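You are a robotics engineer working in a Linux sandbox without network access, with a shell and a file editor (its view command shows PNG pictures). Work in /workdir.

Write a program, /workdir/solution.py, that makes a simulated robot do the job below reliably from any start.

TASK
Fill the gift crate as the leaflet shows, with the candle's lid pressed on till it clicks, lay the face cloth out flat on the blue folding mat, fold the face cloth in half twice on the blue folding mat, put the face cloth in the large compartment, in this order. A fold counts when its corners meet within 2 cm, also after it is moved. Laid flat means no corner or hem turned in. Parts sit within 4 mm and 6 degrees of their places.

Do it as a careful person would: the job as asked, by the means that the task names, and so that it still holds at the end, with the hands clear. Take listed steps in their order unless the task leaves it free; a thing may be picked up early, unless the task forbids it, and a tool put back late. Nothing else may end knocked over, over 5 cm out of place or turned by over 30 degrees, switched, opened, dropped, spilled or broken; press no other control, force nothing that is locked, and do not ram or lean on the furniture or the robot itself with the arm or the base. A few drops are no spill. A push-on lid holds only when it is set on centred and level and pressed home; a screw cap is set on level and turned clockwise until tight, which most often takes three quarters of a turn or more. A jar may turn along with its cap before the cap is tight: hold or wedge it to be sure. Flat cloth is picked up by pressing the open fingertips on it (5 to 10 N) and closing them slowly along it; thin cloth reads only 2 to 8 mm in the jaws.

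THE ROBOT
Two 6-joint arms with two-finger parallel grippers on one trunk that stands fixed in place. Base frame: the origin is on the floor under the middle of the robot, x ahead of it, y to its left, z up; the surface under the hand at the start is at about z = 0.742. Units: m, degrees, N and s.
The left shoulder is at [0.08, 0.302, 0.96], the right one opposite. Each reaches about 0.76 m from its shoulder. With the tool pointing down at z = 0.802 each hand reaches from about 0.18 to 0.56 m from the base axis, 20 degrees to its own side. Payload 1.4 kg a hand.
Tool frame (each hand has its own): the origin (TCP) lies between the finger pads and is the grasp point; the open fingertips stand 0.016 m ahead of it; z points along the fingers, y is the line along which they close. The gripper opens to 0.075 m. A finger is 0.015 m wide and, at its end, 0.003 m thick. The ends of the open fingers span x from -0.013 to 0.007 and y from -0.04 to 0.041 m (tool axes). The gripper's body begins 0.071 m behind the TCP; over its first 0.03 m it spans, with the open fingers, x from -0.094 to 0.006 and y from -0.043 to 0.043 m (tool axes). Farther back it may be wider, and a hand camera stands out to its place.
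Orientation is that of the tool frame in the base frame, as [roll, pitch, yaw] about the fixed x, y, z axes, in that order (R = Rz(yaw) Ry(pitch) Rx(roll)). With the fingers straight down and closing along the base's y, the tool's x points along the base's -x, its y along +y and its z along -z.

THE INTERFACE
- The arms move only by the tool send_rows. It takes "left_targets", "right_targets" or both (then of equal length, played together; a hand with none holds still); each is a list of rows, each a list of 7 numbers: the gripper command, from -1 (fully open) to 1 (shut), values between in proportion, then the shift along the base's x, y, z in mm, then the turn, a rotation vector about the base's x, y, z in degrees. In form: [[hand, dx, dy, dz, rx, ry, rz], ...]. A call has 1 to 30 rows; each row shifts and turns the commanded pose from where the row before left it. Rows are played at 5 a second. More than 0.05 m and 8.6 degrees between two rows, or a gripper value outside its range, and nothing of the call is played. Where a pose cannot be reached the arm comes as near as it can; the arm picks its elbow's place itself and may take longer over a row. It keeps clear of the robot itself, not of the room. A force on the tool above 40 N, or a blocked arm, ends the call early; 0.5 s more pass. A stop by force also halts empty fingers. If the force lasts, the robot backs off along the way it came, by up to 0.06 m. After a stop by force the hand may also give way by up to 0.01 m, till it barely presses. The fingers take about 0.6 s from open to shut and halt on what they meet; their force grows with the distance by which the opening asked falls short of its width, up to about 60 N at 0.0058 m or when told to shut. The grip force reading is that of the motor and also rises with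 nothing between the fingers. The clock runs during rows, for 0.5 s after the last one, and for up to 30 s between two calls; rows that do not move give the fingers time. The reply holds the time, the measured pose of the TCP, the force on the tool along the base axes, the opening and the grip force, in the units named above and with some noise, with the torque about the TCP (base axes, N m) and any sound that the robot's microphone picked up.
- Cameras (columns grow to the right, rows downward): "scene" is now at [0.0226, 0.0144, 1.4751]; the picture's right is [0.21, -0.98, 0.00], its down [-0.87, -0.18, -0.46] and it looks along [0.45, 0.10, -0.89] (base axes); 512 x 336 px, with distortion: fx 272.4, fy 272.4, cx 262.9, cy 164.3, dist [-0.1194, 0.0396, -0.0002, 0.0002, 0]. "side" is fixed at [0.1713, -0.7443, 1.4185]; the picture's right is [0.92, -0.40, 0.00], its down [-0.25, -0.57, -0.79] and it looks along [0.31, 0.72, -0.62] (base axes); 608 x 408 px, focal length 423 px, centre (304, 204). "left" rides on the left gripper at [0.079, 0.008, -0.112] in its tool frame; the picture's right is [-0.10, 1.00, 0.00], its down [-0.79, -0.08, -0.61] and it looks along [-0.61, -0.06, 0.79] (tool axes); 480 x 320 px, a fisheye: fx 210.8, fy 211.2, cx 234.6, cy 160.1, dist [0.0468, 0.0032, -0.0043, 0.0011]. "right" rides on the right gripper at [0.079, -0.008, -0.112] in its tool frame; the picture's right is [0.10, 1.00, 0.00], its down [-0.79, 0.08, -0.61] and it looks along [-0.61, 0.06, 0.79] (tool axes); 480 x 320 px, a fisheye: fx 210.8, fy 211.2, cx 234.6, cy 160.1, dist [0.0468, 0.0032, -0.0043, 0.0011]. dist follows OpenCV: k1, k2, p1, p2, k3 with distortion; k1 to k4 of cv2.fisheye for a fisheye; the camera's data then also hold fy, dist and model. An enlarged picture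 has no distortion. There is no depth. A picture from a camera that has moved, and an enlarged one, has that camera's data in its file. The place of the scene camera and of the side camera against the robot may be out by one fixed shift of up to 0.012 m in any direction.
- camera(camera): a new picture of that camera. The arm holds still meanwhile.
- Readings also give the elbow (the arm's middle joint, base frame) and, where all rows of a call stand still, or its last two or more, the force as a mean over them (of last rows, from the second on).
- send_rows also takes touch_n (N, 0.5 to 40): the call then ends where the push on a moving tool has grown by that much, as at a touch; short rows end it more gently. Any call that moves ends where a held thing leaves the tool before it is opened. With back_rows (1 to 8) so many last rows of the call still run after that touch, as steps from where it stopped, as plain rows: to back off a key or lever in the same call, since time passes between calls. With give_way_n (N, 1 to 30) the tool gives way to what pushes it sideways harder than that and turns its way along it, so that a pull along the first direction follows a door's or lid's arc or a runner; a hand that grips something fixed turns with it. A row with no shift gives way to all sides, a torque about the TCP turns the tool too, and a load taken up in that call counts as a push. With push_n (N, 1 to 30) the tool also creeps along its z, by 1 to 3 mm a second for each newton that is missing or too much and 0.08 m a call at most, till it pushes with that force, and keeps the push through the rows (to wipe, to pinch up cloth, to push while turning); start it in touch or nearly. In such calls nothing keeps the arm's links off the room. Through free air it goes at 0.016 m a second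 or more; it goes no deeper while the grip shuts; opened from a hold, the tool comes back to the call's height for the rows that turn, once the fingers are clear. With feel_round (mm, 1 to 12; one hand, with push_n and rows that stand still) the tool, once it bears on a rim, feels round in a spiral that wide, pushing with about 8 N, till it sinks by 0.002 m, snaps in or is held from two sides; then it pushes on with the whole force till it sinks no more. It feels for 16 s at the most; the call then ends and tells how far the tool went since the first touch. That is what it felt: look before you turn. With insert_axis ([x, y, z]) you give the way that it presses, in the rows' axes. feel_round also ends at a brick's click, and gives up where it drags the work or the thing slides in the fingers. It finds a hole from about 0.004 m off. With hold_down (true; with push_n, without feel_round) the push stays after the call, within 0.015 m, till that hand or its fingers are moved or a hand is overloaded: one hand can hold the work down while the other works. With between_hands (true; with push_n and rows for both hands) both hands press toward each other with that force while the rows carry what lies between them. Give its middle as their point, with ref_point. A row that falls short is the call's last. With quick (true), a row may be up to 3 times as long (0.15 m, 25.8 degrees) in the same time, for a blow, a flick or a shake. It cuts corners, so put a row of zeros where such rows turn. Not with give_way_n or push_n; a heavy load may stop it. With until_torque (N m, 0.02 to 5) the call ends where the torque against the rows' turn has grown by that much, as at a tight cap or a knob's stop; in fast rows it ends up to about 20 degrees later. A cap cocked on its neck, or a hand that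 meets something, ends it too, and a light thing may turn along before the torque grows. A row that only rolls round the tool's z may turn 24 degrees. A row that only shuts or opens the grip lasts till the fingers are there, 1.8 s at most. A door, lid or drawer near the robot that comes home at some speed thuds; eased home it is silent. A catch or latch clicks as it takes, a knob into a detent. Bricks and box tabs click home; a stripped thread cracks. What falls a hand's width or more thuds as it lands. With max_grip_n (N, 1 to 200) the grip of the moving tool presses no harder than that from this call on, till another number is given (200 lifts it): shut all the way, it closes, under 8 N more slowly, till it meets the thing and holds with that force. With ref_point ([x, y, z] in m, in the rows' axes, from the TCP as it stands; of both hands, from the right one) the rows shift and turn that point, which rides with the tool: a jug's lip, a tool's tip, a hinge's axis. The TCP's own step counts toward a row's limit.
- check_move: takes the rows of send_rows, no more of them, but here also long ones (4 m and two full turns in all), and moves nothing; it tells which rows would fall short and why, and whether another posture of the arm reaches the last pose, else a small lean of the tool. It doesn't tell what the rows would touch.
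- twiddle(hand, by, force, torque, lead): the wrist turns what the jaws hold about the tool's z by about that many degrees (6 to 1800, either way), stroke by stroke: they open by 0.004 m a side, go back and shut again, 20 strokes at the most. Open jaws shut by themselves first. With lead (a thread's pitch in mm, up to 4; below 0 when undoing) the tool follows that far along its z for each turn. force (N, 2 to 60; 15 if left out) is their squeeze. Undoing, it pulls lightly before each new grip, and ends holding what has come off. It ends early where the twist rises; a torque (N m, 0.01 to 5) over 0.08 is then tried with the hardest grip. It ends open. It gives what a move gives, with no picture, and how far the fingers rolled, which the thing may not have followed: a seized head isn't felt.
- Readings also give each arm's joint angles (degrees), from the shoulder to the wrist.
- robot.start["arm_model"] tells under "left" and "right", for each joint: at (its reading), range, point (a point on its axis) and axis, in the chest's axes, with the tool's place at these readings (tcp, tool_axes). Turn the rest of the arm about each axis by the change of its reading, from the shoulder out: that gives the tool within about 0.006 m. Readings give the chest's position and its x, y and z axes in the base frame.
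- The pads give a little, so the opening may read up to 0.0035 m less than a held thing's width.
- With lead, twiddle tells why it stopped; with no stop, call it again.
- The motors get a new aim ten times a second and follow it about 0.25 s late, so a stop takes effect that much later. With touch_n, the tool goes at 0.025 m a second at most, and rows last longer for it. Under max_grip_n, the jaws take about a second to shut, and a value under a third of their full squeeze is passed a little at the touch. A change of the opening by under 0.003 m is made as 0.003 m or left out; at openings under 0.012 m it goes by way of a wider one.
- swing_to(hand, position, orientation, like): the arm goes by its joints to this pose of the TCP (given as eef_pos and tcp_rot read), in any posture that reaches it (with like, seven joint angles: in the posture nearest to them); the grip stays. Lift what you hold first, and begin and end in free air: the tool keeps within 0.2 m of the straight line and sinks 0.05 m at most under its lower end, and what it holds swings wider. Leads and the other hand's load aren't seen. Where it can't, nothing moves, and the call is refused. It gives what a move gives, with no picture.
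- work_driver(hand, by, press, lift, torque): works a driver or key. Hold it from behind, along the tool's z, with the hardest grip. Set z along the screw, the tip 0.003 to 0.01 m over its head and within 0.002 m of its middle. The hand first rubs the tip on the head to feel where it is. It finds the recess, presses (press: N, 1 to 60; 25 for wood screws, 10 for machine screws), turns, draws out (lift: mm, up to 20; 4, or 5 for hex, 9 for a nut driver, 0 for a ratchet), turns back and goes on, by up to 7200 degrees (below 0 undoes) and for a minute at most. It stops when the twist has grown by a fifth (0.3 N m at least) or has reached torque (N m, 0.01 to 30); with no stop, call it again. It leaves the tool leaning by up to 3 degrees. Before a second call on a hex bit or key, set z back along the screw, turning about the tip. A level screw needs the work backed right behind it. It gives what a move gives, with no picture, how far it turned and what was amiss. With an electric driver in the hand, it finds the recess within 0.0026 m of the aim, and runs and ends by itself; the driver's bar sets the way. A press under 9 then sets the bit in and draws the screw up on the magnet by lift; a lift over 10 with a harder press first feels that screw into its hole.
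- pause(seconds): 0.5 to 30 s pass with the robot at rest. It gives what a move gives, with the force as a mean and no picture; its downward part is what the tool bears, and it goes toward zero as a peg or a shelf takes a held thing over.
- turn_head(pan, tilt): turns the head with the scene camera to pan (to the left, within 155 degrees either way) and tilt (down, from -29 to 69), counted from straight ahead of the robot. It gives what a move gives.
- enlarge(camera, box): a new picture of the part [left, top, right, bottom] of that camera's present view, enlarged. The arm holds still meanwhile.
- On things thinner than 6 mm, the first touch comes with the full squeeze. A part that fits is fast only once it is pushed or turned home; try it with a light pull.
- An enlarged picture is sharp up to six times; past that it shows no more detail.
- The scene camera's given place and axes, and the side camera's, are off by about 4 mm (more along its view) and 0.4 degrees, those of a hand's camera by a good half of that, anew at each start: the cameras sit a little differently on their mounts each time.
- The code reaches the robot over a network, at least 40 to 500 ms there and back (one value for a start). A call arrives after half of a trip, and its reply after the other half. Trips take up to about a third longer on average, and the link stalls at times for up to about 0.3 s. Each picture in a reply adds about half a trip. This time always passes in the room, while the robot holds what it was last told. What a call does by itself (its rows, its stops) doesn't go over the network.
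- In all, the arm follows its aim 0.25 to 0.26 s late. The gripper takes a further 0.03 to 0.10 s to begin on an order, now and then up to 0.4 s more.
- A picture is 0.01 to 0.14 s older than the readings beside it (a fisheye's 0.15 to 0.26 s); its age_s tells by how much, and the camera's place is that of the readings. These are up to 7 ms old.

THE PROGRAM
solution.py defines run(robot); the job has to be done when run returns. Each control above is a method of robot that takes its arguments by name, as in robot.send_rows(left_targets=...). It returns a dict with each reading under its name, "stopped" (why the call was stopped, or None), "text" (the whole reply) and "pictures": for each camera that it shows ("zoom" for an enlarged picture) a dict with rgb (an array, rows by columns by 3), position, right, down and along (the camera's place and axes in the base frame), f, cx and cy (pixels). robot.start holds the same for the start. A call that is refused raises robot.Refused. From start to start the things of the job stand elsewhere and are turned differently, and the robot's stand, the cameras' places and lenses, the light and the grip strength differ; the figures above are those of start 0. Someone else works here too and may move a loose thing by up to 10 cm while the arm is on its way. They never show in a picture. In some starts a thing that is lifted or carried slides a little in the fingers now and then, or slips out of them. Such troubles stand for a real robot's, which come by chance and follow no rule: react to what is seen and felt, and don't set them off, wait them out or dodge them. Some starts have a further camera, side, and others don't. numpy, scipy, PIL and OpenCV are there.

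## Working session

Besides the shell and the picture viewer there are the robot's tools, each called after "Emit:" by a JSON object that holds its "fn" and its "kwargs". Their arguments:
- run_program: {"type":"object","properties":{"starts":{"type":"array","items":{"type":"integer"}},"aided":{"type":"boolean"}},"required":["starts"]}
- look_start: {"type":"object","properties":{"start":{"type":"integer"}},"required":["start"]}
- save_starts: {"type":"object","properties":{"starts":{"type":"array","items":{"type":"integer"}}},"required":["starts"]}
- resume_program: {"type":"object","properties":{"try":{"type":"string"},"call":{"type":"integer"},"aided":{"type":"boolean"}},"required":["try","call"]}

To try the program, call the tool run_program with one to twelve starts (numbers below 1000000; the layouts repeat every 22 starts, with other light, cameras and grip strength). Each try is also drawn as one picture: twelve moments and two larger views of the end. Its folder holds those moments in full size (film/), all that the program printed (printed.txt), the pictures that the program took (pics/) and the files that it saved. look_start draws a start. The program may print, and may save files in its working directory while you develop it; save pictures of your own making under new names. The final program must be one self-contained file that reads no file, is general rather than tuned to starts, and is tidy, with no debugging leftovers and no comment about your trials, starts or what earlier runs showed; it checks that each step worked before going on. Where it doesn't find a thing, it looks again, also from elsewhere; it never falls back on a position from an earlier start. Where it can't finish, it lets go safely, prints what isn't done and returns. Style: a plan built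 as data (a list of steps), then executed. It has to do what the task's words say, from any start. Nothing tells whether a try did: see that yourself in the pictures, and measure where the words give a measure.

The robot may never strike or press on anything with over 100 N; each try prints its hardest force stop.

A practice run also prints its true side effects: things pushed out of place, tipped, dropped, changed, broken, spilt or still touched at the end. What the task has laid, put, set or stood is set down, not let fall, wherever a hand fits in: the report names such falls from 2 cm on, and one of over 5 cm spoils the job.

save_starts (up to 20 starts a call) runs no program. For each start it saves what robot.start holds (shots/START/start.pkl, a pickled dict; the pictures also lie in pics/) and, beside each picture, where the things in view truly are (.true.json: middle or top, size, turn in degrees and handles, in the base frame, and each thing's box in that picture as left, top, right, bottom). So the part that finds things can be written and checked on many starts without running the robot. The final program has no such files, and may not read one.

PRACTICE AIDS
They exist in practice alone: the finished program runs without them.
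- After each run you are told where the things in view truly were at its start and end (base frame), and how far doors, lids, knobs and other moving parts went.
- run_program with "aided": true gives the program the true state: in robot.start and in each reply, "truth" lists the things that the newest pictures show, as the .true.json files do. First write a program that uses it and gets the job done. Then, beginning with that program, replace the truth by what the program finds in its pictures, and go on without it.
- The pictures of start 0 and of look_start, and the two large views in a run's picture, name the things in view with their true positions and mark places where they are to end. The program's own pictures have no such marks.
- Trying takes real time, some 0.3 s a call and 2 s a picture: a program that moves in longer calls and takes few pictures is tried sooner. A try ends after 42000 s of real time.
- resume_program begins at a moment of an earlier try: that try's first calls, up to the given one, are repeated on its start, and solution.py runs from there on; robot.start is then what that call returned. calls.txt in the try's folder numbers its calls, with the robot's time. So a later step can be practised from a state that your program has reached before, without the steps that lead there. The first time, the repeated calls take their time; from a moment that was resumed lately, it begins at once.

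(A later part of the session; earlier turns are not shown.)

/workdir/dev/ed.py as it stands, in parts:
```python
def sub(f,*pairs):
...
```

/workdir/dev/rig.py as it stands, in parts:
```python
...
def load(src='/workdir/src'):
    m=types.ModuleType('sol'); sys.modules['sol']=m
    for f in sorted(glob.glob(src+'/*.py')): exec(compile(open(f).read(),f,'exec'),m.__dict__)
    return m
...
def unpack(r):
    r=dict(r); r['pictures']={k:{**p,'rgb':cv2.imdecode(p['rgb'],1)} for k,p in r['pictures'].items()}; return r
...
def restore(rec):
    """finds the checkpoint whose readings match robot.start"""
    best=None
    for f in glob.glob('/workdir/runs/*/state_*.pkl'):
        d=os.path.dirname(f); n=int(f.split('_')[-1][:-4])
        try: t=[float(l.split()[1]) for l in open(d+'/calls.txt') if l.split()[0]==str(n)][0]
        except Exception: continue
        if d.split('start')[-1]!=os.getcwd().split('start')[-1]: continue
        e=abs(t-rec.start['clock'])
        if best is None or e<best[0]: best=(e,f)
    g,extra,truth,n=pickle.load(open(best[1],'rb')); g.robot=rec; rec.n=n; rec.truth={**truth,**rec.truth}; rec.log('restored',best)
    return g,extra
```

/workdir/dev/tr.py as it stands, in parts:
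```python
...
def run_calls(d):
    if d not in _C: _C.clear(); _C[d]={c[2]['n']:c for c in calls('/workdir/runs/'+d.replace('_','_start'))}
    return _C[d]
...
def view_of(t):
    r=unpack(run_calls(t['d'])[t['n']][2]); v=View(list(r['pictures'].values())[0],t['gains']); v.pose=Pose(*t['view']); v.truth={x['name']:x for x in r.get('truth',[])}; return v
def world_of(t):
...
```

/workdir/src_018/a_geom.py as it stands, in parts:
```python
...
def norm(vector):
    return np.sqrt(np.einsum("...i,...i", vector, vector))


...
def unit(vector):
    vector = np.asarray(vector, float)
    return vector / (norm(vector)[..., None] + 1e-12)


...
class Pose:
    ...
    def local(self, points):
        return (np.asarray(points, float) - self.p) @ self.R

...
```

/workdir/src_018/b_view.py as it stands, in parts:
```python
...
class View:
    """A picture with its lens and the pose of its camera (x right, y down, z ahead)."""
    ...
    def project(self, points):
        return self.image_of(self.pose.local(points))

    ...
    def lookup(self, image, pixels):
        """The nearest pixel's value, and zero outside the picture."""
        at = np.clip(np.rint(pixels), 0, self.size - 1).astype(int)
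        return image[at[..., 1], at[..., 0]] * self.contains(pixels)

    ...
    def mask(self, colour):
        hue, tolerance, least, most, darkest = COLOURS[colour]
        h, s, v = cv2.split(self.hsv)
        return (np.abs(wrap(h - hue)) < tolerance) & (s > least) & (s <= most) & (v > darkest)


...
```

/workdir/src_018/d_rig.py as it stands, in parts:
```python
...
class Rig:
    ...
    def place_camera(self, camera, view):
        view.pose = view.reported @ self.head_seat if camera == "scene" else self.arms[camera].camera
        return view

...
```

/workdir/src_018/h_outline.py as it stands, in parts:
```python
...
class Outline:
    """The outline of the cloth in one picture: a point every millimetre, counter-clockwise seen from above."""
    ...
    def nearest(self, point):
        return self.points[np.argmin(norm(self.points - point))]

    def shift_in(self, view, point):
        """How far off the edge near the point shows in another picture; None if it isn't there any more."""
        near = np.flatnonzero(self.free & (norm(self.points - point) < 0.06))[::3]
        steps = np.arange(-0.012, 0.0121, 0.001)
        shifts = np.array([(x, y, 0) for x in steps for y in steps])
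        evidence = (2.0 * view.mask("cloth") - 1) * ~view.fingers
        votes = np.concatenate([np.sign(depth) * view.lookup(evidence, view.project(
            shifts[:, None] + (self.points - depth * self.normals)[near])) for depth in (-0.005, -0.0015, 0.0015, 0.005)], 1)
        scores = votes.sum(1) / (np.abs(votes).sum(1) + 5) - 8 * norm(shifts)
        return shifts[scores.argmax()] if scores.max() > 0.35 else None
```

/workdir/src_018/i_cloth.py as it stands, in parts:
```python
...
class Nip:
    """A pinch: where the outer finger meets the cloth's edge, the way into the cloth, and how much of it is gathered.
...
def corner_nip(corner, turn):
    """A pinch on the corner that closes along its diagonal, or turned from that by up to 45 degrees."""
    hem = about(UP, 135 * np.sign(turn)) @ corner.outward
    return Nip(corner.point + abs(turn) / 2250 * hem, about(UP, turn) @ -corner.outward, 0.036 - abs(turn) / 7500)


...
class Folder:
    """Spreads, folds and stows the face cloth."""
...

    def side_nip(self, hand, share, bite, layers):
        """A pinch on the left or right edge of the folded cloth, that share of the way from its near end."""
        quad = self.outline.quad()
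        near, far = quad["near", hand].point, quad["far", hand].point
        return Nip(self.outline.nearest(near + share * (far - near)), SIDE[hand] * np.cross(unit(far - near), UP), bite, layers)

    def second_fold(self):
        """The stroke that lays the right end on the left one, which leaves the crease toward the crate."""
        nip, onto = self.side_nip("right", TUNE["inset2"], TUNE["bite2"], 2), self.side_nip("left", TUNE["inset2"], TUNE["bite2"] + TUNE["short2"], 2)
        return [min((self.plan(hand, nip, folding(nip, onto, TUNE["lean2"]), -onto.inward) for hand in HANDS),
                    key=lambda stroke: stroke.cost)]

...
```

View /workdir/view/a.png

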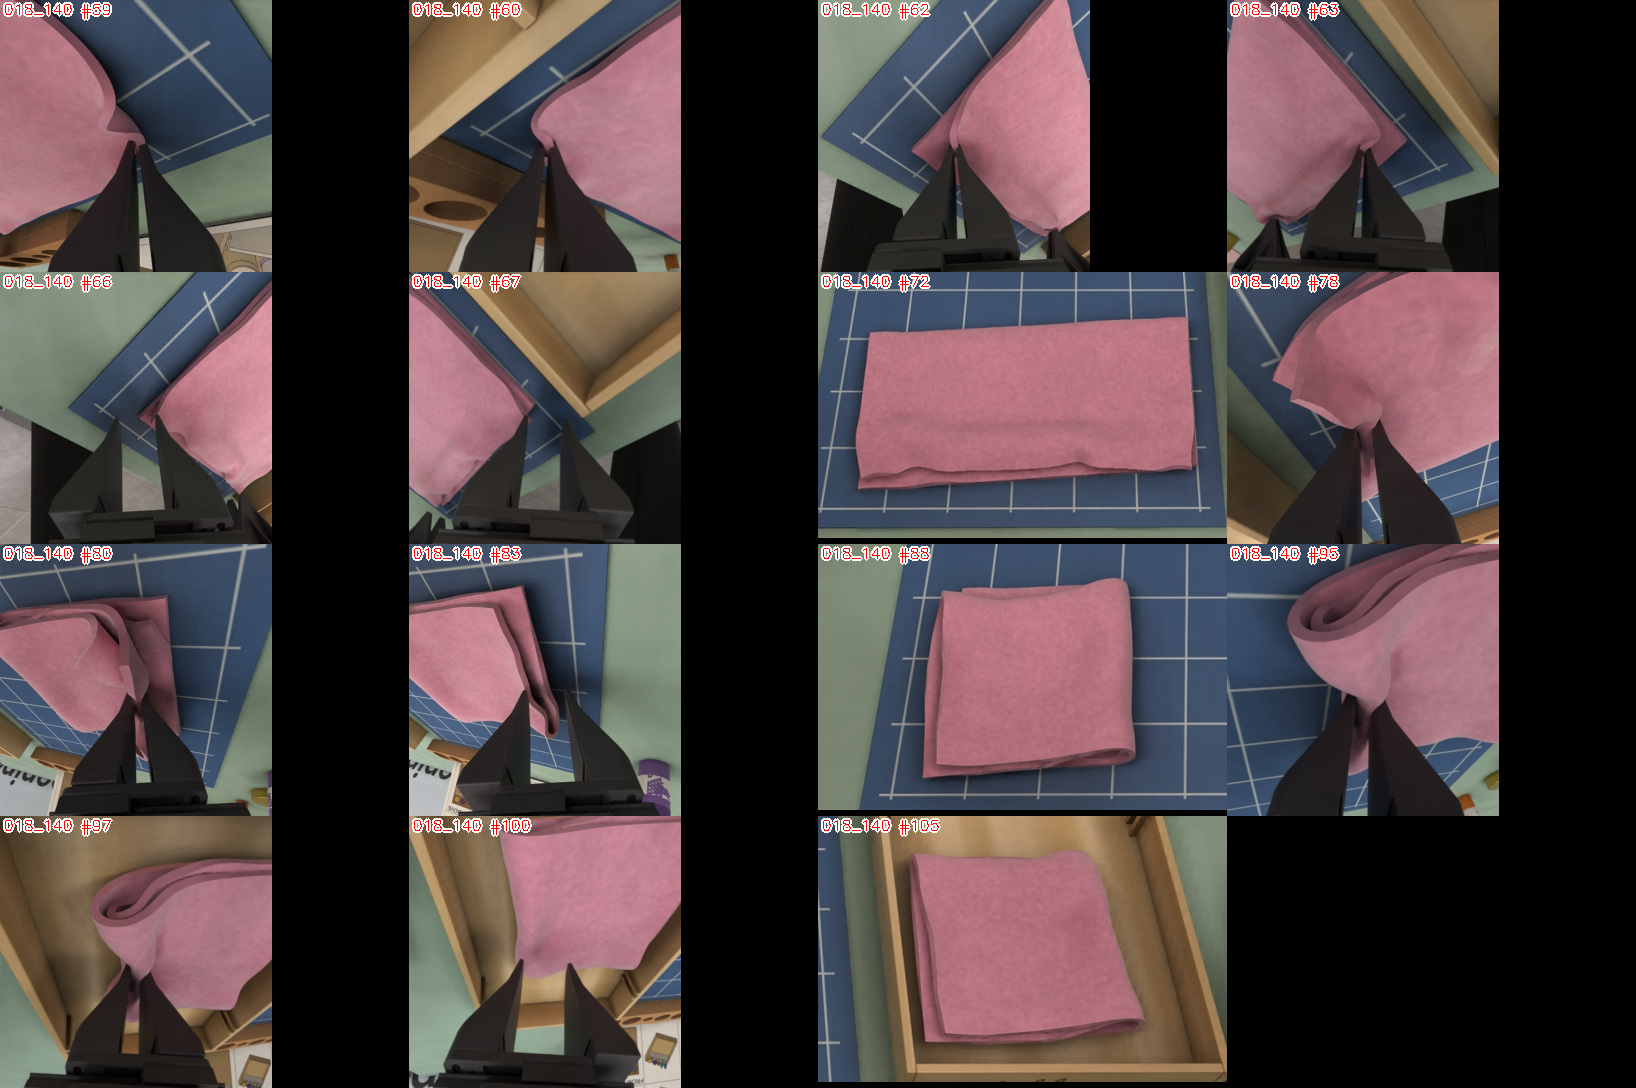

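```bash
cd /workdir/dev; python3 show.py 3 1.1 018_126:68 018_128:93 018_132:102 018_133:69 018_142:71 018_159:94 018_161:70 018_166:68 018_167:71 018_169:70 018_128:48 018_159:54; cp ../view/a.png ../view/b.png; python3 show.py 4 .85 018_126:86 018_128:110 018_132:120 018_133:100 018_142:88 018_159:112 018_161:87 018_166:85 018_167:88 018_169:86 018_133:78,96
```

```text
12
10
```

View /workdir/view/b.png

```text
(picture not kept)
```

View /workdir/view/a.png

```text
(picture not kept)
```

```bash
cd /workdir/dev; cat > cv.py <<'E'
"""cv.py RUN STEP: per stroke, where the errors come from (STEP SP, FO1, FO2, ST)"""
import sys,glob,re,numpy as np,ast
f=lambda v:','.join('%d'%x for x in v).ljust(11)
def strokes(run):
  for d in sorted(glob.glob('/workdir/runs/%s_start*'%run)):
    step=''; cur={}
    for l in open(d+'/log.txt'):
        m=re.match(r'\[(\d+) \d+s\] +(\w+) ?(.*)',l)
        if not m: continue
        n,tag,rest=m.groups()
        if tag in('SPREAD','FOLD','STOW'): step=tag[:2]+rest
        if tag in('pinched','carried','ironed'): cur['h'+tag]={p.split()[0]:(float(p.split()[2]),np.array(ast.literal_eval(p.split('tip ')[1]))) for p in rest.split(' | ')}
        if tag=='CLOTH':
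            k=rest.split()[0]; c=np.array(ast.literal_eval(re.search(r'\[\[.*\]\]',rest).group()))
            if k=='look':
                if 'ironed' in cur: yield d.split('start')[-1],n,step,cur,c
                cur={}
            cur[k]=c
if __name__=='__main__':
  for s,n,step,c,end in strokes(sys.argv[1]):
    if step!=sys.argv[2]: continue
    for h in c['hpinched']:
        o,t0=c['hpinched'][h]; o1,t1=c['hcarried'][h]; t2=c['hironed'][h][1]
        if step in('SP','FO1'):
            k=np.argmin(np.linalg.norm(c['pinched']-t0,axis=1)); j=np.argsort(np.linalg.norm(end-end[k],axis=1))[1]
            print(s,n.ljust(3),h,'o %.1f/%.1f'%(o,o1),'bite',f((c['look'][k]-t0)[:2]),'held',f(c['pinched'][k]-t0),f(c['carried'][k]-t1),'z',t1[2],t2[2],'end-tip',f((end[k]-t1)[:2]),*(['base',f((c['pinched'][j]-c['look'][j])[:2]),f((end[j]-c['pinched'][j])[:2]),'res',f(end[k]-end[j])] if step=='FO1' else ['tip',f(t1[:2])]))
        else:
            print(s,n.ljust(3),h,'o %.1f/%.1f'%(o,o1),'pinch moves',*[f((c['pinched'][k]-c['look'][k])[:2]) for k in(0,1)],'held',*[f(c['carried'][k]-t1) for k in(1,2)],'z',t1[2],t2[2],'end-tip',*[f((end[k]-t1)[:2]) for k in(0,1,2)])
E
python3 cv.py 018 FO1; python3 cv.py 018 SP; python3 cv.py 018 FO2
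```

```text
126 68  l o 3.8/2.6 bite 12,26       held 0,2,10      -6,-1,5     z 18 20 end-tip -20,23      base 16,-6       -9,0        res -1,2,7     
126 68  r o 2.6/2.2 bite 11,-21      held 5,2,11      -6,7,5      z 15 20 end-tip -27,-15     base 17,-6       4,0         res -21,14,1   
128 93  l o 3.1/3.1 bite 10,24       held 3,-1,7      -5,-4,3     z 15 14 end-tip -28,20      base 12,1        0,-3        res -12,-4,11  
128 93  r o 2.6/2.6 bite 15,-26      held 4,-2,8      -4,1,5      z 15 14 end-tip -25,-20     base 14,2        0,-1        res -6,3,13    
132 102 l o 2.5/2.2 bite 16,23       held 2,0,9       -1,-2,7     z 15 13 end-tip -16,0       base 10,-2       1,2         res 5,-28,6    
132 102 r o 2.5/2.5 bite 17,-23      held 4,-2,12     -3,-4,14    z 15 11 end-tip -21,-20     base 12,-1       -2,2        res 2,5,4      
133 69  l o 2.8/1.8 bite 18,24       held 2,-1,6      -5,-3,3     z 21 22 end-tip -12,12      base 7,-7        -1,0        res 11,-6,6    
133 69  r o 2.4/2.4 bite 11,-22      held -1,-4,10    -3,-3,6     z 18 17 end-tip -18,-26     base 9,-7        -1,-1       res 7,7,5      
140 72  l o 2.5/2.3 bite 16,23       held 2,0,6       -3,-2,3     z 17 19 end-tip -22,14      base 9,-1        -9,-3       res 5,-5,10    
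140 72  r o 2.5/2.1 bite 16,-24      held 2,-2,6      -3,1,3      z 17 18 end-tip -25,-20     base 9,0         2,-1        res -7,6,12    
142 71  l o 6.5/3.7 bite 16,24       held 1,2,6       -7,-4,5     z 20 22 end-tip -37,25      base 6,-1        0,0         res -16,-3,8   
142 71  r o 3.1/2.8 bite 10,-28      held 0,-4,7      -4,-2,5     z 19 20 end-tip -38,-24     base 11,-1       0,1         res -17,5,10   
159 94  l o 3.4/2.6 bite 10,20       held -1,2,16     -5,4,13     z 15 17 end-tip -24,21      base 10,1        -8,-3       res 1,-1,6     
159 94  r o 3.2/2.8 bite 19,-23      held 4,2,2       -2,4,-1     z 17 14 end-tip -22,-16     base 10,1        0,0         res -2,9,15    
161 70  l o 2.9/2.4 bite 14,24       held 2,2,9       -4,-1,4     z 20 22 end-tip -31,25      base 7,-4        -1,-1       res -11,1,2    
161 70  r o 2.6/2.4 bite 11,-24      held 1,-2,14     -9,-3,8     z 18 22 end-tip -28,-19     base 10,-2       0,1         res -10,5,4    
166 68  l o 3.2/2.9 bite 18,21       held 4,-1,12     -8,-6,6     z 21 19 end-tip -33,17      base 3,-7        -1,-1       res -4,-3,5    
166 68  r o 2.7/2.5 bite 13,-25      held 3,-1,7      -4,3,3      z 15 16 end-tip -27,-20     base 15,-6       -1,2        res -12,7,9    
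167 71  l o 3.6/3.0 bite 7,28        held -2,2,16     -9,1,11     z 17 15 end-tip 11,46       base 10,3        -17,16      res 46,-6,32   
167 71  r o 3.6/3.3 bite 10,-26      held 8,-1,9      -5,10,5     z 16 10 end-tip 8,-9        base 5,0         -5,15       res 36,9,34    
169 70  l o 6.3/3.0 bite 19,21       held 5,-2,9      -6,-7,4     z 15 16 end-tip -29,23      base 12,-3       -16,0       res 2,1,10     
169 70  r o 2.4/2.1 bite 15,-24      held 4,0,7       -5,0,5      z 16 17 end-tip -22,-15     base 15,-3       2,1         res -9,9,5     
126 47  l o 4.8/4.2 bite 24,11       held 5,-6,8      3,-4,8      z 7 6 end-tip 46,4        tip 103,117    
126 47  r o 2.6/2.6 bite -18,-28     held 0,-4,7      -4,-7,9     z 11 11 end-tip 38,-33      tip 103,-117   
128 48  l o 7.3/7.0 bite 23,11       held 5,-1,3      4,0,2       z 6 6 end-tip 49,42       tip 101,116    
128 48  r o 2.6/2.3 bite -14,-26     held 1,-5,-9     2,-1,-4     z 11 14 end-tip 36,3        tip 100,-115   
128 71  l o 2.3/2.3 bite -19,18      held 0,3,8       -3,5,7      z 12 11 end-tip 17,22       tip 103,118    
128 71  r o 5.2/2.6 bite -20,-21     held -1,-1,6     3,-2,8      z 13 10 end-tip 20,-14      tip 100,-117   
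132 43  l o 2.8/2.5 bite -15,-28     held -3,1,-1     -4,1,-3     z 9 11 end-tip 3,-31       tip -78,48     
132 60  l o 7.0/6.7 bite -28,-2      held -4,1,-1     -2,-1,-3    z 14 13 end-tip 23,-73      tip -84,56     
132 81  l o 4.2/3.1 bite 8,29        held 0,0,8       -1,1,7      z 8 7 end-tip 20,19       tip 101,116    
132 81  r o 2.5/2.5 bite 19,-22      held 4,0,3       4,2,5       z 10 11 end-tip 21,-20      tip 103,-116   
133 47  l o 4.6/4.2 bite 26,9        held 3,-6,7      1,-3,7      z 9 7 end-tip 32,13       tip 102,117    
133 47  r o 2.4/2.4 bite -17,-28     held 3,-4,3      -2,-1,8     z 12 14 end-tip 29,-27      tip 102,-116   
140 50  l o 4.6/4.2 bite 22,16       held 6,-6,7      5,-5,7      z 7 7 end-tip 39,11       tip 100,113    
140 50  r o 2.9/2.5 bite -17,-27     held -15,-3,2    -8,-13,9    z 13 13 end-tip 48,-31      tip 98,-117    
142 49  l o 5.9/4.3 bite 28,4        held 2,-7,8      2,-3,9      z 7 6 end-tip 48,38       tip 102,116    
142 49  r o 5.0/2.2 bite -20,-29     held -1,-2,-4    -1,-2,0     z 10 14 end-tip 35,-2       tip 101,-114   
159 54  l o 3.4/3.4 bite 19,15       held 5,-3,9      1,-2,8      z 6 9 end-tip 48,38       tip 103,115    
159 54  r o 2.9/2.2 bite -15,-28     held -2,-1,-3    0,-1,-3     z 11 14 end-tip 34,1        tip 100,-117   
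159 74  l o 3.4/2.9 bite 13,18       held 3,0,17      1,0,16      z 9 11 end-tip 51,45       tip 103,114    
159 74  r o 3.0/3.0 bite 15,-23      held 3,-1,7      2,1,7       z 9 11 end-tip 51,11       tip 100,-117   
161 48  l o 6.2/5.9 bite 24,6        held 4,-5,8      2,-1,8      z 7 7 end-tip 43,30       tip 101,117    
161 48  r o 2.4/2.2 bite -21,-26     held 0,-2,7      -4,-5,9     z 11 15 end-tip 23,-8       tip 101,-116   
166 47  l o 6.3/6.1 bite 23,15       held 4,-3,8      2,-2,7      z 6 6 end-tip 44,35       tip 101,115    
166 47  r o 2.7/2.5 bite -16,-31     held -2,-4,13    -4,-5,16    z 9 12 end-tip 40,-7       tip 102,-115   
167 47  l o 6.3/6.3 bite 18,16       held 5,-3,12     3,-2,12     z 5 7 end-tip 44,7        tip 101,115    
167 47  r o 2.7/2.7 bite -21,-28     held 1,-3,7      0,-1,9      z 3 5 end-tip 46,-34      tip 98,-116    
169 50  l o 6.6/6.6 bite 14,19       held 3,-1,10     2,0,8       z 6 5 end-tip 27,14       tip 101,114    
169 50  r o 2.1/2.1 bite -16,-24     held -8,-2,-6    -9,-9,0     z 10 12 end-tip 19,-29      tip 102,-116   
126 86  r o 7.0/3.8 pinch moves 0,-5        18,3        held -30,-1,6    -60,6,-8    z 27 32 end-tip -58,26      -41,5       -62,6      
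128 110 l o 8.6/8.3 pinch moves 0,-4        14,-4       held -43,-3,35   -32,-13,27  z 27 28 end-tip -58,26      -60,36      -58,18     
132 120 l o 8.7/7.3 pinch moves -3,-4       13,-4       held -44,13,24   -44,23,20   z 31 32 end-tip -60,32      -56,18      -53,28     
133 100 r o 4.6/4.2 pinch moves -1,-4       29,-2       held -27,-45,29  -53,8,13    z 27 31 end-tip -77,37      -70,2       -60,19     
140 88  l o 7.1/6.3 pinch moves 0,-9        21,-6       held -34,-28,16  -51,14,30   z 25 27 end-tip -56,22      -60,23      -64,34     
142 88  l o 7.1/6.2 pinch moves 1,-8        15,-7       held -44,-32,19  -61,-9,37   z 26 25 end-tip -53,34      -71,25      -77,42     
159 112 l o 6.2/5.5 pinch moves 2,-5        16,-6       held -55,-28,24  -62,31,17   z 29 32 end-tip -78,28      -72,24      -69,37     
161 87  l o 7.7/6.8 pinch moves -3,-11      27,-4       held -29,-20,16  -45,4,31    z 28 32 end-tip -46,41      -47,29      -52,46     
166 85  l o 6.1/4.8 pinch moves 3,-9        15,-9       held -41,-35,17  -58,-18,28  z 25 27 end-tip -65,27      -71,29      -74,45     
167 88  r o 7.5/7.2 pinch moves -4,-9       39,6        held -3,-18,29   -6,14,22    z 21 23 end-tip -48,84      -48,61      -12,82     
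169 86  l o 4.5/4.2 pinch moves 1,-9        16,-10      held -50,-46,23  -63,2,33    z 29 31 end-tip -79,25      -75,19      -77,29     
```

```bash
cd /workdir/dev; python3 - <<'E'
from cv import *
for run in('016','018'):
  for s,n,step,c,end in strokes(run):
    if step in('SP','') and len(c['hpinched'])==2 and c['hcarried']['l'][1][0]>0:
        o=[]
        for h,sg in(('l',1),('r',-1)):
            op,t=c['hcarried'][h]; P=c['carried']; j=np.argmax(P@(-1,sg,0)); k=np.argmax(P@(1,sg,0))
            o.append('%s o %.1f near-tip %s corner %s moved %s'%(h,op,f((P[j]-t)[:2]),f(P[k]-t),f((end[j]-P[j])[:2])))
        print(run,s,*o)
E
python3 show.py 4 1 018_126:40,41,55,56 018_142:42,43,57,58
```

```text
016 23 l o 5.3 near-tip -242,35     corner -4,13,-2    moved 39,13       r o 3.4 near-tip -249,-5     corner 6,-16,0     moved 29,12      
016 23 l o 3.9 near-tip -251,30     corner -2,6,-7     moved 2,1         r o 5.0 near-tip -248,-20    corner 1,1,-4      moved -1,2       
016 24 l o 3.7 near-tip -251,28     corner -3,0,8      moved 18,5        r o 2.6 near-tip -247,-18    corner -3,-4,12    moved 12,5       
016 25 l o 3.9 near-tip -248,24     corner 3,6,-6      moved 12,-29      r o 2.6 near-tip -247,-17    corner -2,-5,19    moved 34,-26     
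016 27 l o 2.2 near-tip -260,16     corner 6,-6,4      moved 23,20       r o 2.6 near-tip -253,-31    corner 1,-1,-2     moved 16,22      
016 27 l o 2.6 near-tip -255,19     corner 0,1,15      moved -1,0        r o 3.0 near-tip -248,-30    corner 3,1,4       moved 1,0        
016 27 l o 2.6 near-tip -250,28     corner -2,3,20     moved -1,0        r o 3.0 near-tip -247,-21    corner 2,-1,4      moved 0,0        
016 30 l o 3.5 near-tip -249,26     corner 8,8,-8      moved 12,-16      r o 3.5 near-tip -244,-14    corner -4,-14,4    moved 29,-16     
016 31 l o 4.0 near-tip -249,28     corner -4,6,2      moved 38,24       r o 3.2 near-tip -244,-14    corner -6,-11,1    moved 20,21      
016 57 l o 6.7 near-tip -250,26     corner -3,4,10     moved 30,23       r o 2.6 near-tip -243,-18    corner -5,-5,9     moved 19,21      
018 126 l o 4.2 near-tip -245,41     corner 3,-4,8      moved 15,-18      r o 2.6 near-tip -255,-1     corner -4,-7,9     moved 22,-17     
018 128 l o 7.0 near-tip -248,41     corner 4,0,2       moved 26,20       r o 2.3 near-tip -259,-5     corner 2,-1,-4     moved 21,21      
018 128 l o 2.3 near-tip -252,28     corner -3,5,7      moved -1,0        r o 2.6 near-tip -255,-12    corner 3,-2,8      moved -1,0       
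018 132 l o 3.1 near-tip -256,23     corner -1,1,7      moved -1,0        r o 2.5 near-tip -254,-24    corner 4,2,5       moved -1,1       
018 133 l o 4.2 near-tip -245,36     corner 1,-3,7      moved 2,-10       r o 2.4 near-tip -254,-8     corner -2,-1,8     moved 10,-8      
018 140 l o 4.2 near-tip -247,35     corner 5,-5,7      moved 11,-22      r o 2.5 near-tip -254,-11    corner -8,-13,9    moved 28,-21     
018 142 l o 4.3 near-tip -244,44     corner 2,-3,9      moved 22,13       r o 2.2 near-tip -256,-3     corner -1,-2,0     moved 18,14      
018 159 l o 3.4 near-tip -248,41     corner 1,-2,8      moved 26,18       r o 2.2 near-tip -250,-5     corner 0,-1,-3     moved 15,20      
018 159 l o 2.9 near-tip -254,21     corner 1,0,16      moved 36,33       r o 3.0 near-tip -244,-26    corner 2,1,7       moved 25,34      
018 161 l o 5.9 near-tip -246,42     corner 2,-1,8      moved 16,11       r o 2.2 near-tip -256,-1     corner -4,-5,9     moved 8,11       
018 166 l o 6.1 near-tip -246,29     corner 2,-2,7      moved 18,16       r o 2.5 near-tip -248,-18    corner -4,-5,16    moved 12,16      
018 167 l o 6.3 near-tip -249,31     corner 3,-2,12     moved 17,-14      r o 2.7 near-tip -243,-16    corner 0,-1,9      moved 17,-11     
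018 169 l o 6.6 near-tip -250,38     corner 2,0,8       moved 2,-5        r o 2.1 near-tip -260,-9     corner -9,-9,0     moved 4,-4       
5
```

```bash
cd /workdir/runs; grep -h "  ! " 016_start*/log.txt 018_start*/log.txt 00[6-9]_start*/log.txt 01[01]_start*/log.txt | sed -E 's/^\[[^]]*\]//; s/[0-9.]+/N/g' | cut -c1-150 | sort | uniq -c | sort -rn | head; grep -l "left the\|slip" 016_start*/log.txt; cd ../dev; cat > land.py <<'E'
"""land.py: how well shift_in finds the lower layer at the end of a fold's carry"""
from tr import *
import re,ast
def state(d,n):
    fs=sorted((int(f.split('_')[-1][:-4]),f) for f in glob.glob('/workdir/runs/'+d.replace('_','_start')+'/state_*.pkl'))
    return pickle.load(open([f for k,f in fs if k<=n][-1],'rb'))[0]
def view_at(d,n,b):
    c=run_calls(d)[n]; cam=c[1]['camera']; v=View(list(unpack(c[2])['pictures'].values())[0],b.rig.gains[cam]); a=b.arms.get(cam)
    if a: a.reading=v.reported@a.nominal_mount.inv(); a.sense*=0
    return b.rig.place_camera(cam,v)
def events(d):
    step=''
    for l in open('/workdir/runs/'+d.replace('_','_start')+'/log.txt'):
        m=re.match(r'\[(\d+) \d+s\] +(\w+) ?(.*)',l)
        if not m: continue
        n,tag,rest=m.groups()
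        if tag in('SPREAD','FOLD','STOW'): step=tag[:2]+rest
        if tag=='CLOTH': yield int(n),step,rest.split()[0],np.array(ast.literal_eval(re.search(r'\[\[.*\]\]',rest).group()))
def dirs(run): return [run+'_'+d.split('start')[-1] for d in sorted(glob.glob('/workdir/runs/%s_start*'%run))]
if __name__=='__main__':
  for d in dirs(sys.argv[1]):
    out=[]
    for n,step,k,c in events(d):
        if k=='look': n0,c0=n,c
        if k=='carried' and step[:2]=='FO':
            b=state(d,n); f=Folder(b); L=int(step[2]); o=f.outline=Outline(view_at(d,n0,b),MAT_Z+L*.002); q=o.quad()
            for m,nip in([(n-1,corner_nip(q['near','left'],0)),(n,corner_nip(q['near','right'],0))] if L==1 else [(n,f.side_nip('left',.084,.034,2))]):
                j=np.argmin(norm(c0-b.mat.local(nip.edge))); s=o.shift_in(view_at(d,m,b),o.stretch(nip.edge,nip.inward,nip.bite-.008),.024)
                out.append('%s %s'%((c-c0)[j,:2],None if s is None else (s[:2]*1000-(c-c0)[j,:2]).round().astype(int)))
    print(d,' | '.join(out))
E
python3 - <<'E'
from ed import sub
sub('src/h_outline.py',('    def shift_in(',None),'''    def stretch(self, point, inward, depth):
        """The numbers of the outline's points round this one that lie no deeper inward than so much."""
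        offsets = self.points - point
        return np.flatnonzero(self.free & (norm(offsets) < 0.075) & (offsets @ inward < depth))[::3]

    def shift_in(self, view, stretch, reach):
        """How far off a stretch of the outline shows in another picture; None if it isn't within reach any more."""
        steps = np.arange(-reach, reach + 1e-6, 0.001)
        shifts = np.array([(x, y, 0) for x in steps for y in steps])
        evidence = (2.0 * view.mask("cloth") - 1) * ~view.fingers
        votes = np.concatenate([np.sign(depth) * view.lookup(evidence, view.project(
            shifts[:, None] + (self.points - depth * self.normals)[stretch])) for depth in (-0.005, -0.0015, 0.0015, 0.005)], 1)
        scores = votes.sum(1) / (np.abs(votes).sum(1) + 0.3 * votes.shape[1]) - 4 * norm(shifts)
        return shifts[scores.argmax()] if scores.max() > 0.3 else None
''')
sub('src/i_cloth.py',('    def side_nip(','    def second_fold'),'''    def side_nip(self, hand, distance, bite, layers):
        """A pinch on the left or right edge of the folded cloth, at that distance from its far end."""
        quad = self.outline.quad()
        far = quad["far", hand].point
        along = unit(far - quad["near", hand].point)
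        return Nip(self.outline.nearest(far - distance * along), SIDE[hand] * np.cross(along, UP), bite, layers)

''')
E
python3 land.py 018
```

```text
      7    ! send_rows None ["left hand out of reach, approached as far as the arm can: row N (row N: the arm would meet the robot's body; short by N m and N 
      6    ! send_rows None ['left hand out of reach, approached as far as the arm can: row N (row N: the arm would meet the other arm; short by N m and N deg
      4    ! send_rows None ["right hand out of reach, approached as far as the arm can: row N (row N: the arm would meet the robot's body; short by N m and N
      3    ! send_rows stopped in row N (right hand): the force on the tool passed its limit at N N (the readings are from after the stop); the commanded pose
      1    ! send_rows stopped in row N (right hand): the held thing left the tool; the commanded pose is now the measured one []
      1    ! send_rows stopped in row N (left hand): the held thing left the tool; the commanded pose is now the measured one []
      1    ! send_rows stopped in row N (left hand): the force on the tool passed its limit at N N (the readings are from after the stop); the commanded pose 
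      1    ! send_rows None ['right hand out of reach, approached as far as the arm can: row N (row N: the arm would meet the other arm; short by N m and N de
      1    ! send_rows None ['heard: snap']
016_start23/log.txt
018_126 [21 -6] [-15   0] | [21 -6] [-4  1] | [ 19 245] [ -15 -237]
018_128 [-247   27] [259 -34] | [-247   27] [260 -22] | [ 19 226] [ -19 -235]
018_132 [-246  -26] [251  24] | [-246  -26] [251  26] | [-2 -4] [0 4]
018_133 [-251  -15] [254   9] | [-251  -15] [256  10] | [ 3 -2] [-3 12]
018_140 [ 2 -5] [-3 -1] | [ 2 -5] [5 7] | [ 3 -7] [-2 -5]
018_142 [10  1] [-3  2] | [10  1] [-3 -1] | [ 24 204] [ -21 -212]
018_159 [10  1] [-12  -2] | [10  1] [-5  1] | [ 16 264] [ -20 -274]
018_161 [-252   38] [256 -42] | [-252   38] [259 -40] | [ 31 209] [ -31 -219]
018_166 [15  2] [-18  -7] | [15  2] [-1 -1] | [ 22 203] [ -21 -215]
018_167 [1 2] [-4  4] | [1 2] [ 0 -4] | [  1 240] None
018_169 [-254  -13] [249  10] | [-254  -13] [267  12] | [ 16 197] [ -17 -206]
018_171 
```

```bash
cd /workdir/dev; sed -i 's/norm(c0-b.mat.local(nip.edge))/norm(c0-1000*b.mat.local(nip.edge))/' land.py; python3 land.py 018; grep -B4 -A4 "left the" ../runs/016_start23/log.txt | cut -c1-200; grep -l "left the" ../runs/0{06,07,08,09,10,11}_start*/log.txt
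```

```text
018_126 [ 8 -7] [-2  1] | [21 -6] [-4  1] | [ 3 -3] [ 1 11]
018_128 [15 -6] [-3 -1] | [18  4] [-5  1] | [ 1 -3] [-1 -6]
018_132 [11  0] [-6 -2] | [10  1] [-5 -1] | [-3 -4] [1 4]
018_133 [ 6 -7] [-3  1] | [ 9 -7] [-4  2] | [ 3 -2] [-3 12]
018_140 [ 2 -5] [-3 -1] | [13  0] [-6  2] | [ 3 -7] [-2 -5]
018_142 [ 6 -2] [1 5] | [10  1] [-3 -1] | [ 4 -6] [-1 -2]
018_159 [ 2 -2] [-4  1] | [10  1] [-5  1] | [ 2 -5] [-6 -5]
018_161 [ 6 -6] [-2  2] | [10  0] [-3 -2] | [ 0 -2] [ 0 -8]
018_166 [ 2 -7] [-5  2] | [15  2] [-1 -1] | [ 3 -8] [-2 -4]
018_167 [1 2] [-4  4] | [7 2] [-6 -4] | [-3 -4] None
018_169 [-2 -3] [-3  0] | [17 -2] [-4  1] | [ 1 -6] [-2 -3]
018_171 
[70 103s]   shift [0, 0]
[71 103s]   shift [-2, 0]
[73 107s]   pinched l o 3.7 F [ 5. -0.  1.] tip [113, 116, 4] | r o 5.4 F [ 6. -1.  3.] tip [114, -114, 4]
[75 107s]  CLOTH pinched [[-133, 137, 3], [-125, -139, 4], [120, -112, 3], [111, 129, 7]] top 17 open 0.97
[76 110s]   ! send_rows stopped in row 5 (right hand): the held thing left the tool; the commanded pose is now the measured one []
[76 110s] PRINT face cloth: stopped in row 5 (right hand): the held thing left the tool; the commanded pose is now the measured one
[78 114s]   carried l o 3.4 F [0. 0. 2.] tip [-116, 125, 19] | r o 0.0 F [ 0. -0.  2.] tip [-120, -108, 18]
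[80 114s]  CLOTH carried [[-192, 125, 1], [-96, -135, 4], [85, 22, 3], [-117, 137, 25]] top 33 open 0.66
[81 116s]    grip {'left': (0.0234, 0.0236, 0.0), 'right': (0.02, 0.0199, 0.0)}
[82 117s]   ironed l o 23.6 F [ 1. -0. -2.] tip [-153, 127, 25] | r o 19.9 F [-1.  1. -2.] tip [-145, -127, 23]
../runs/006_start6/log.txt
```

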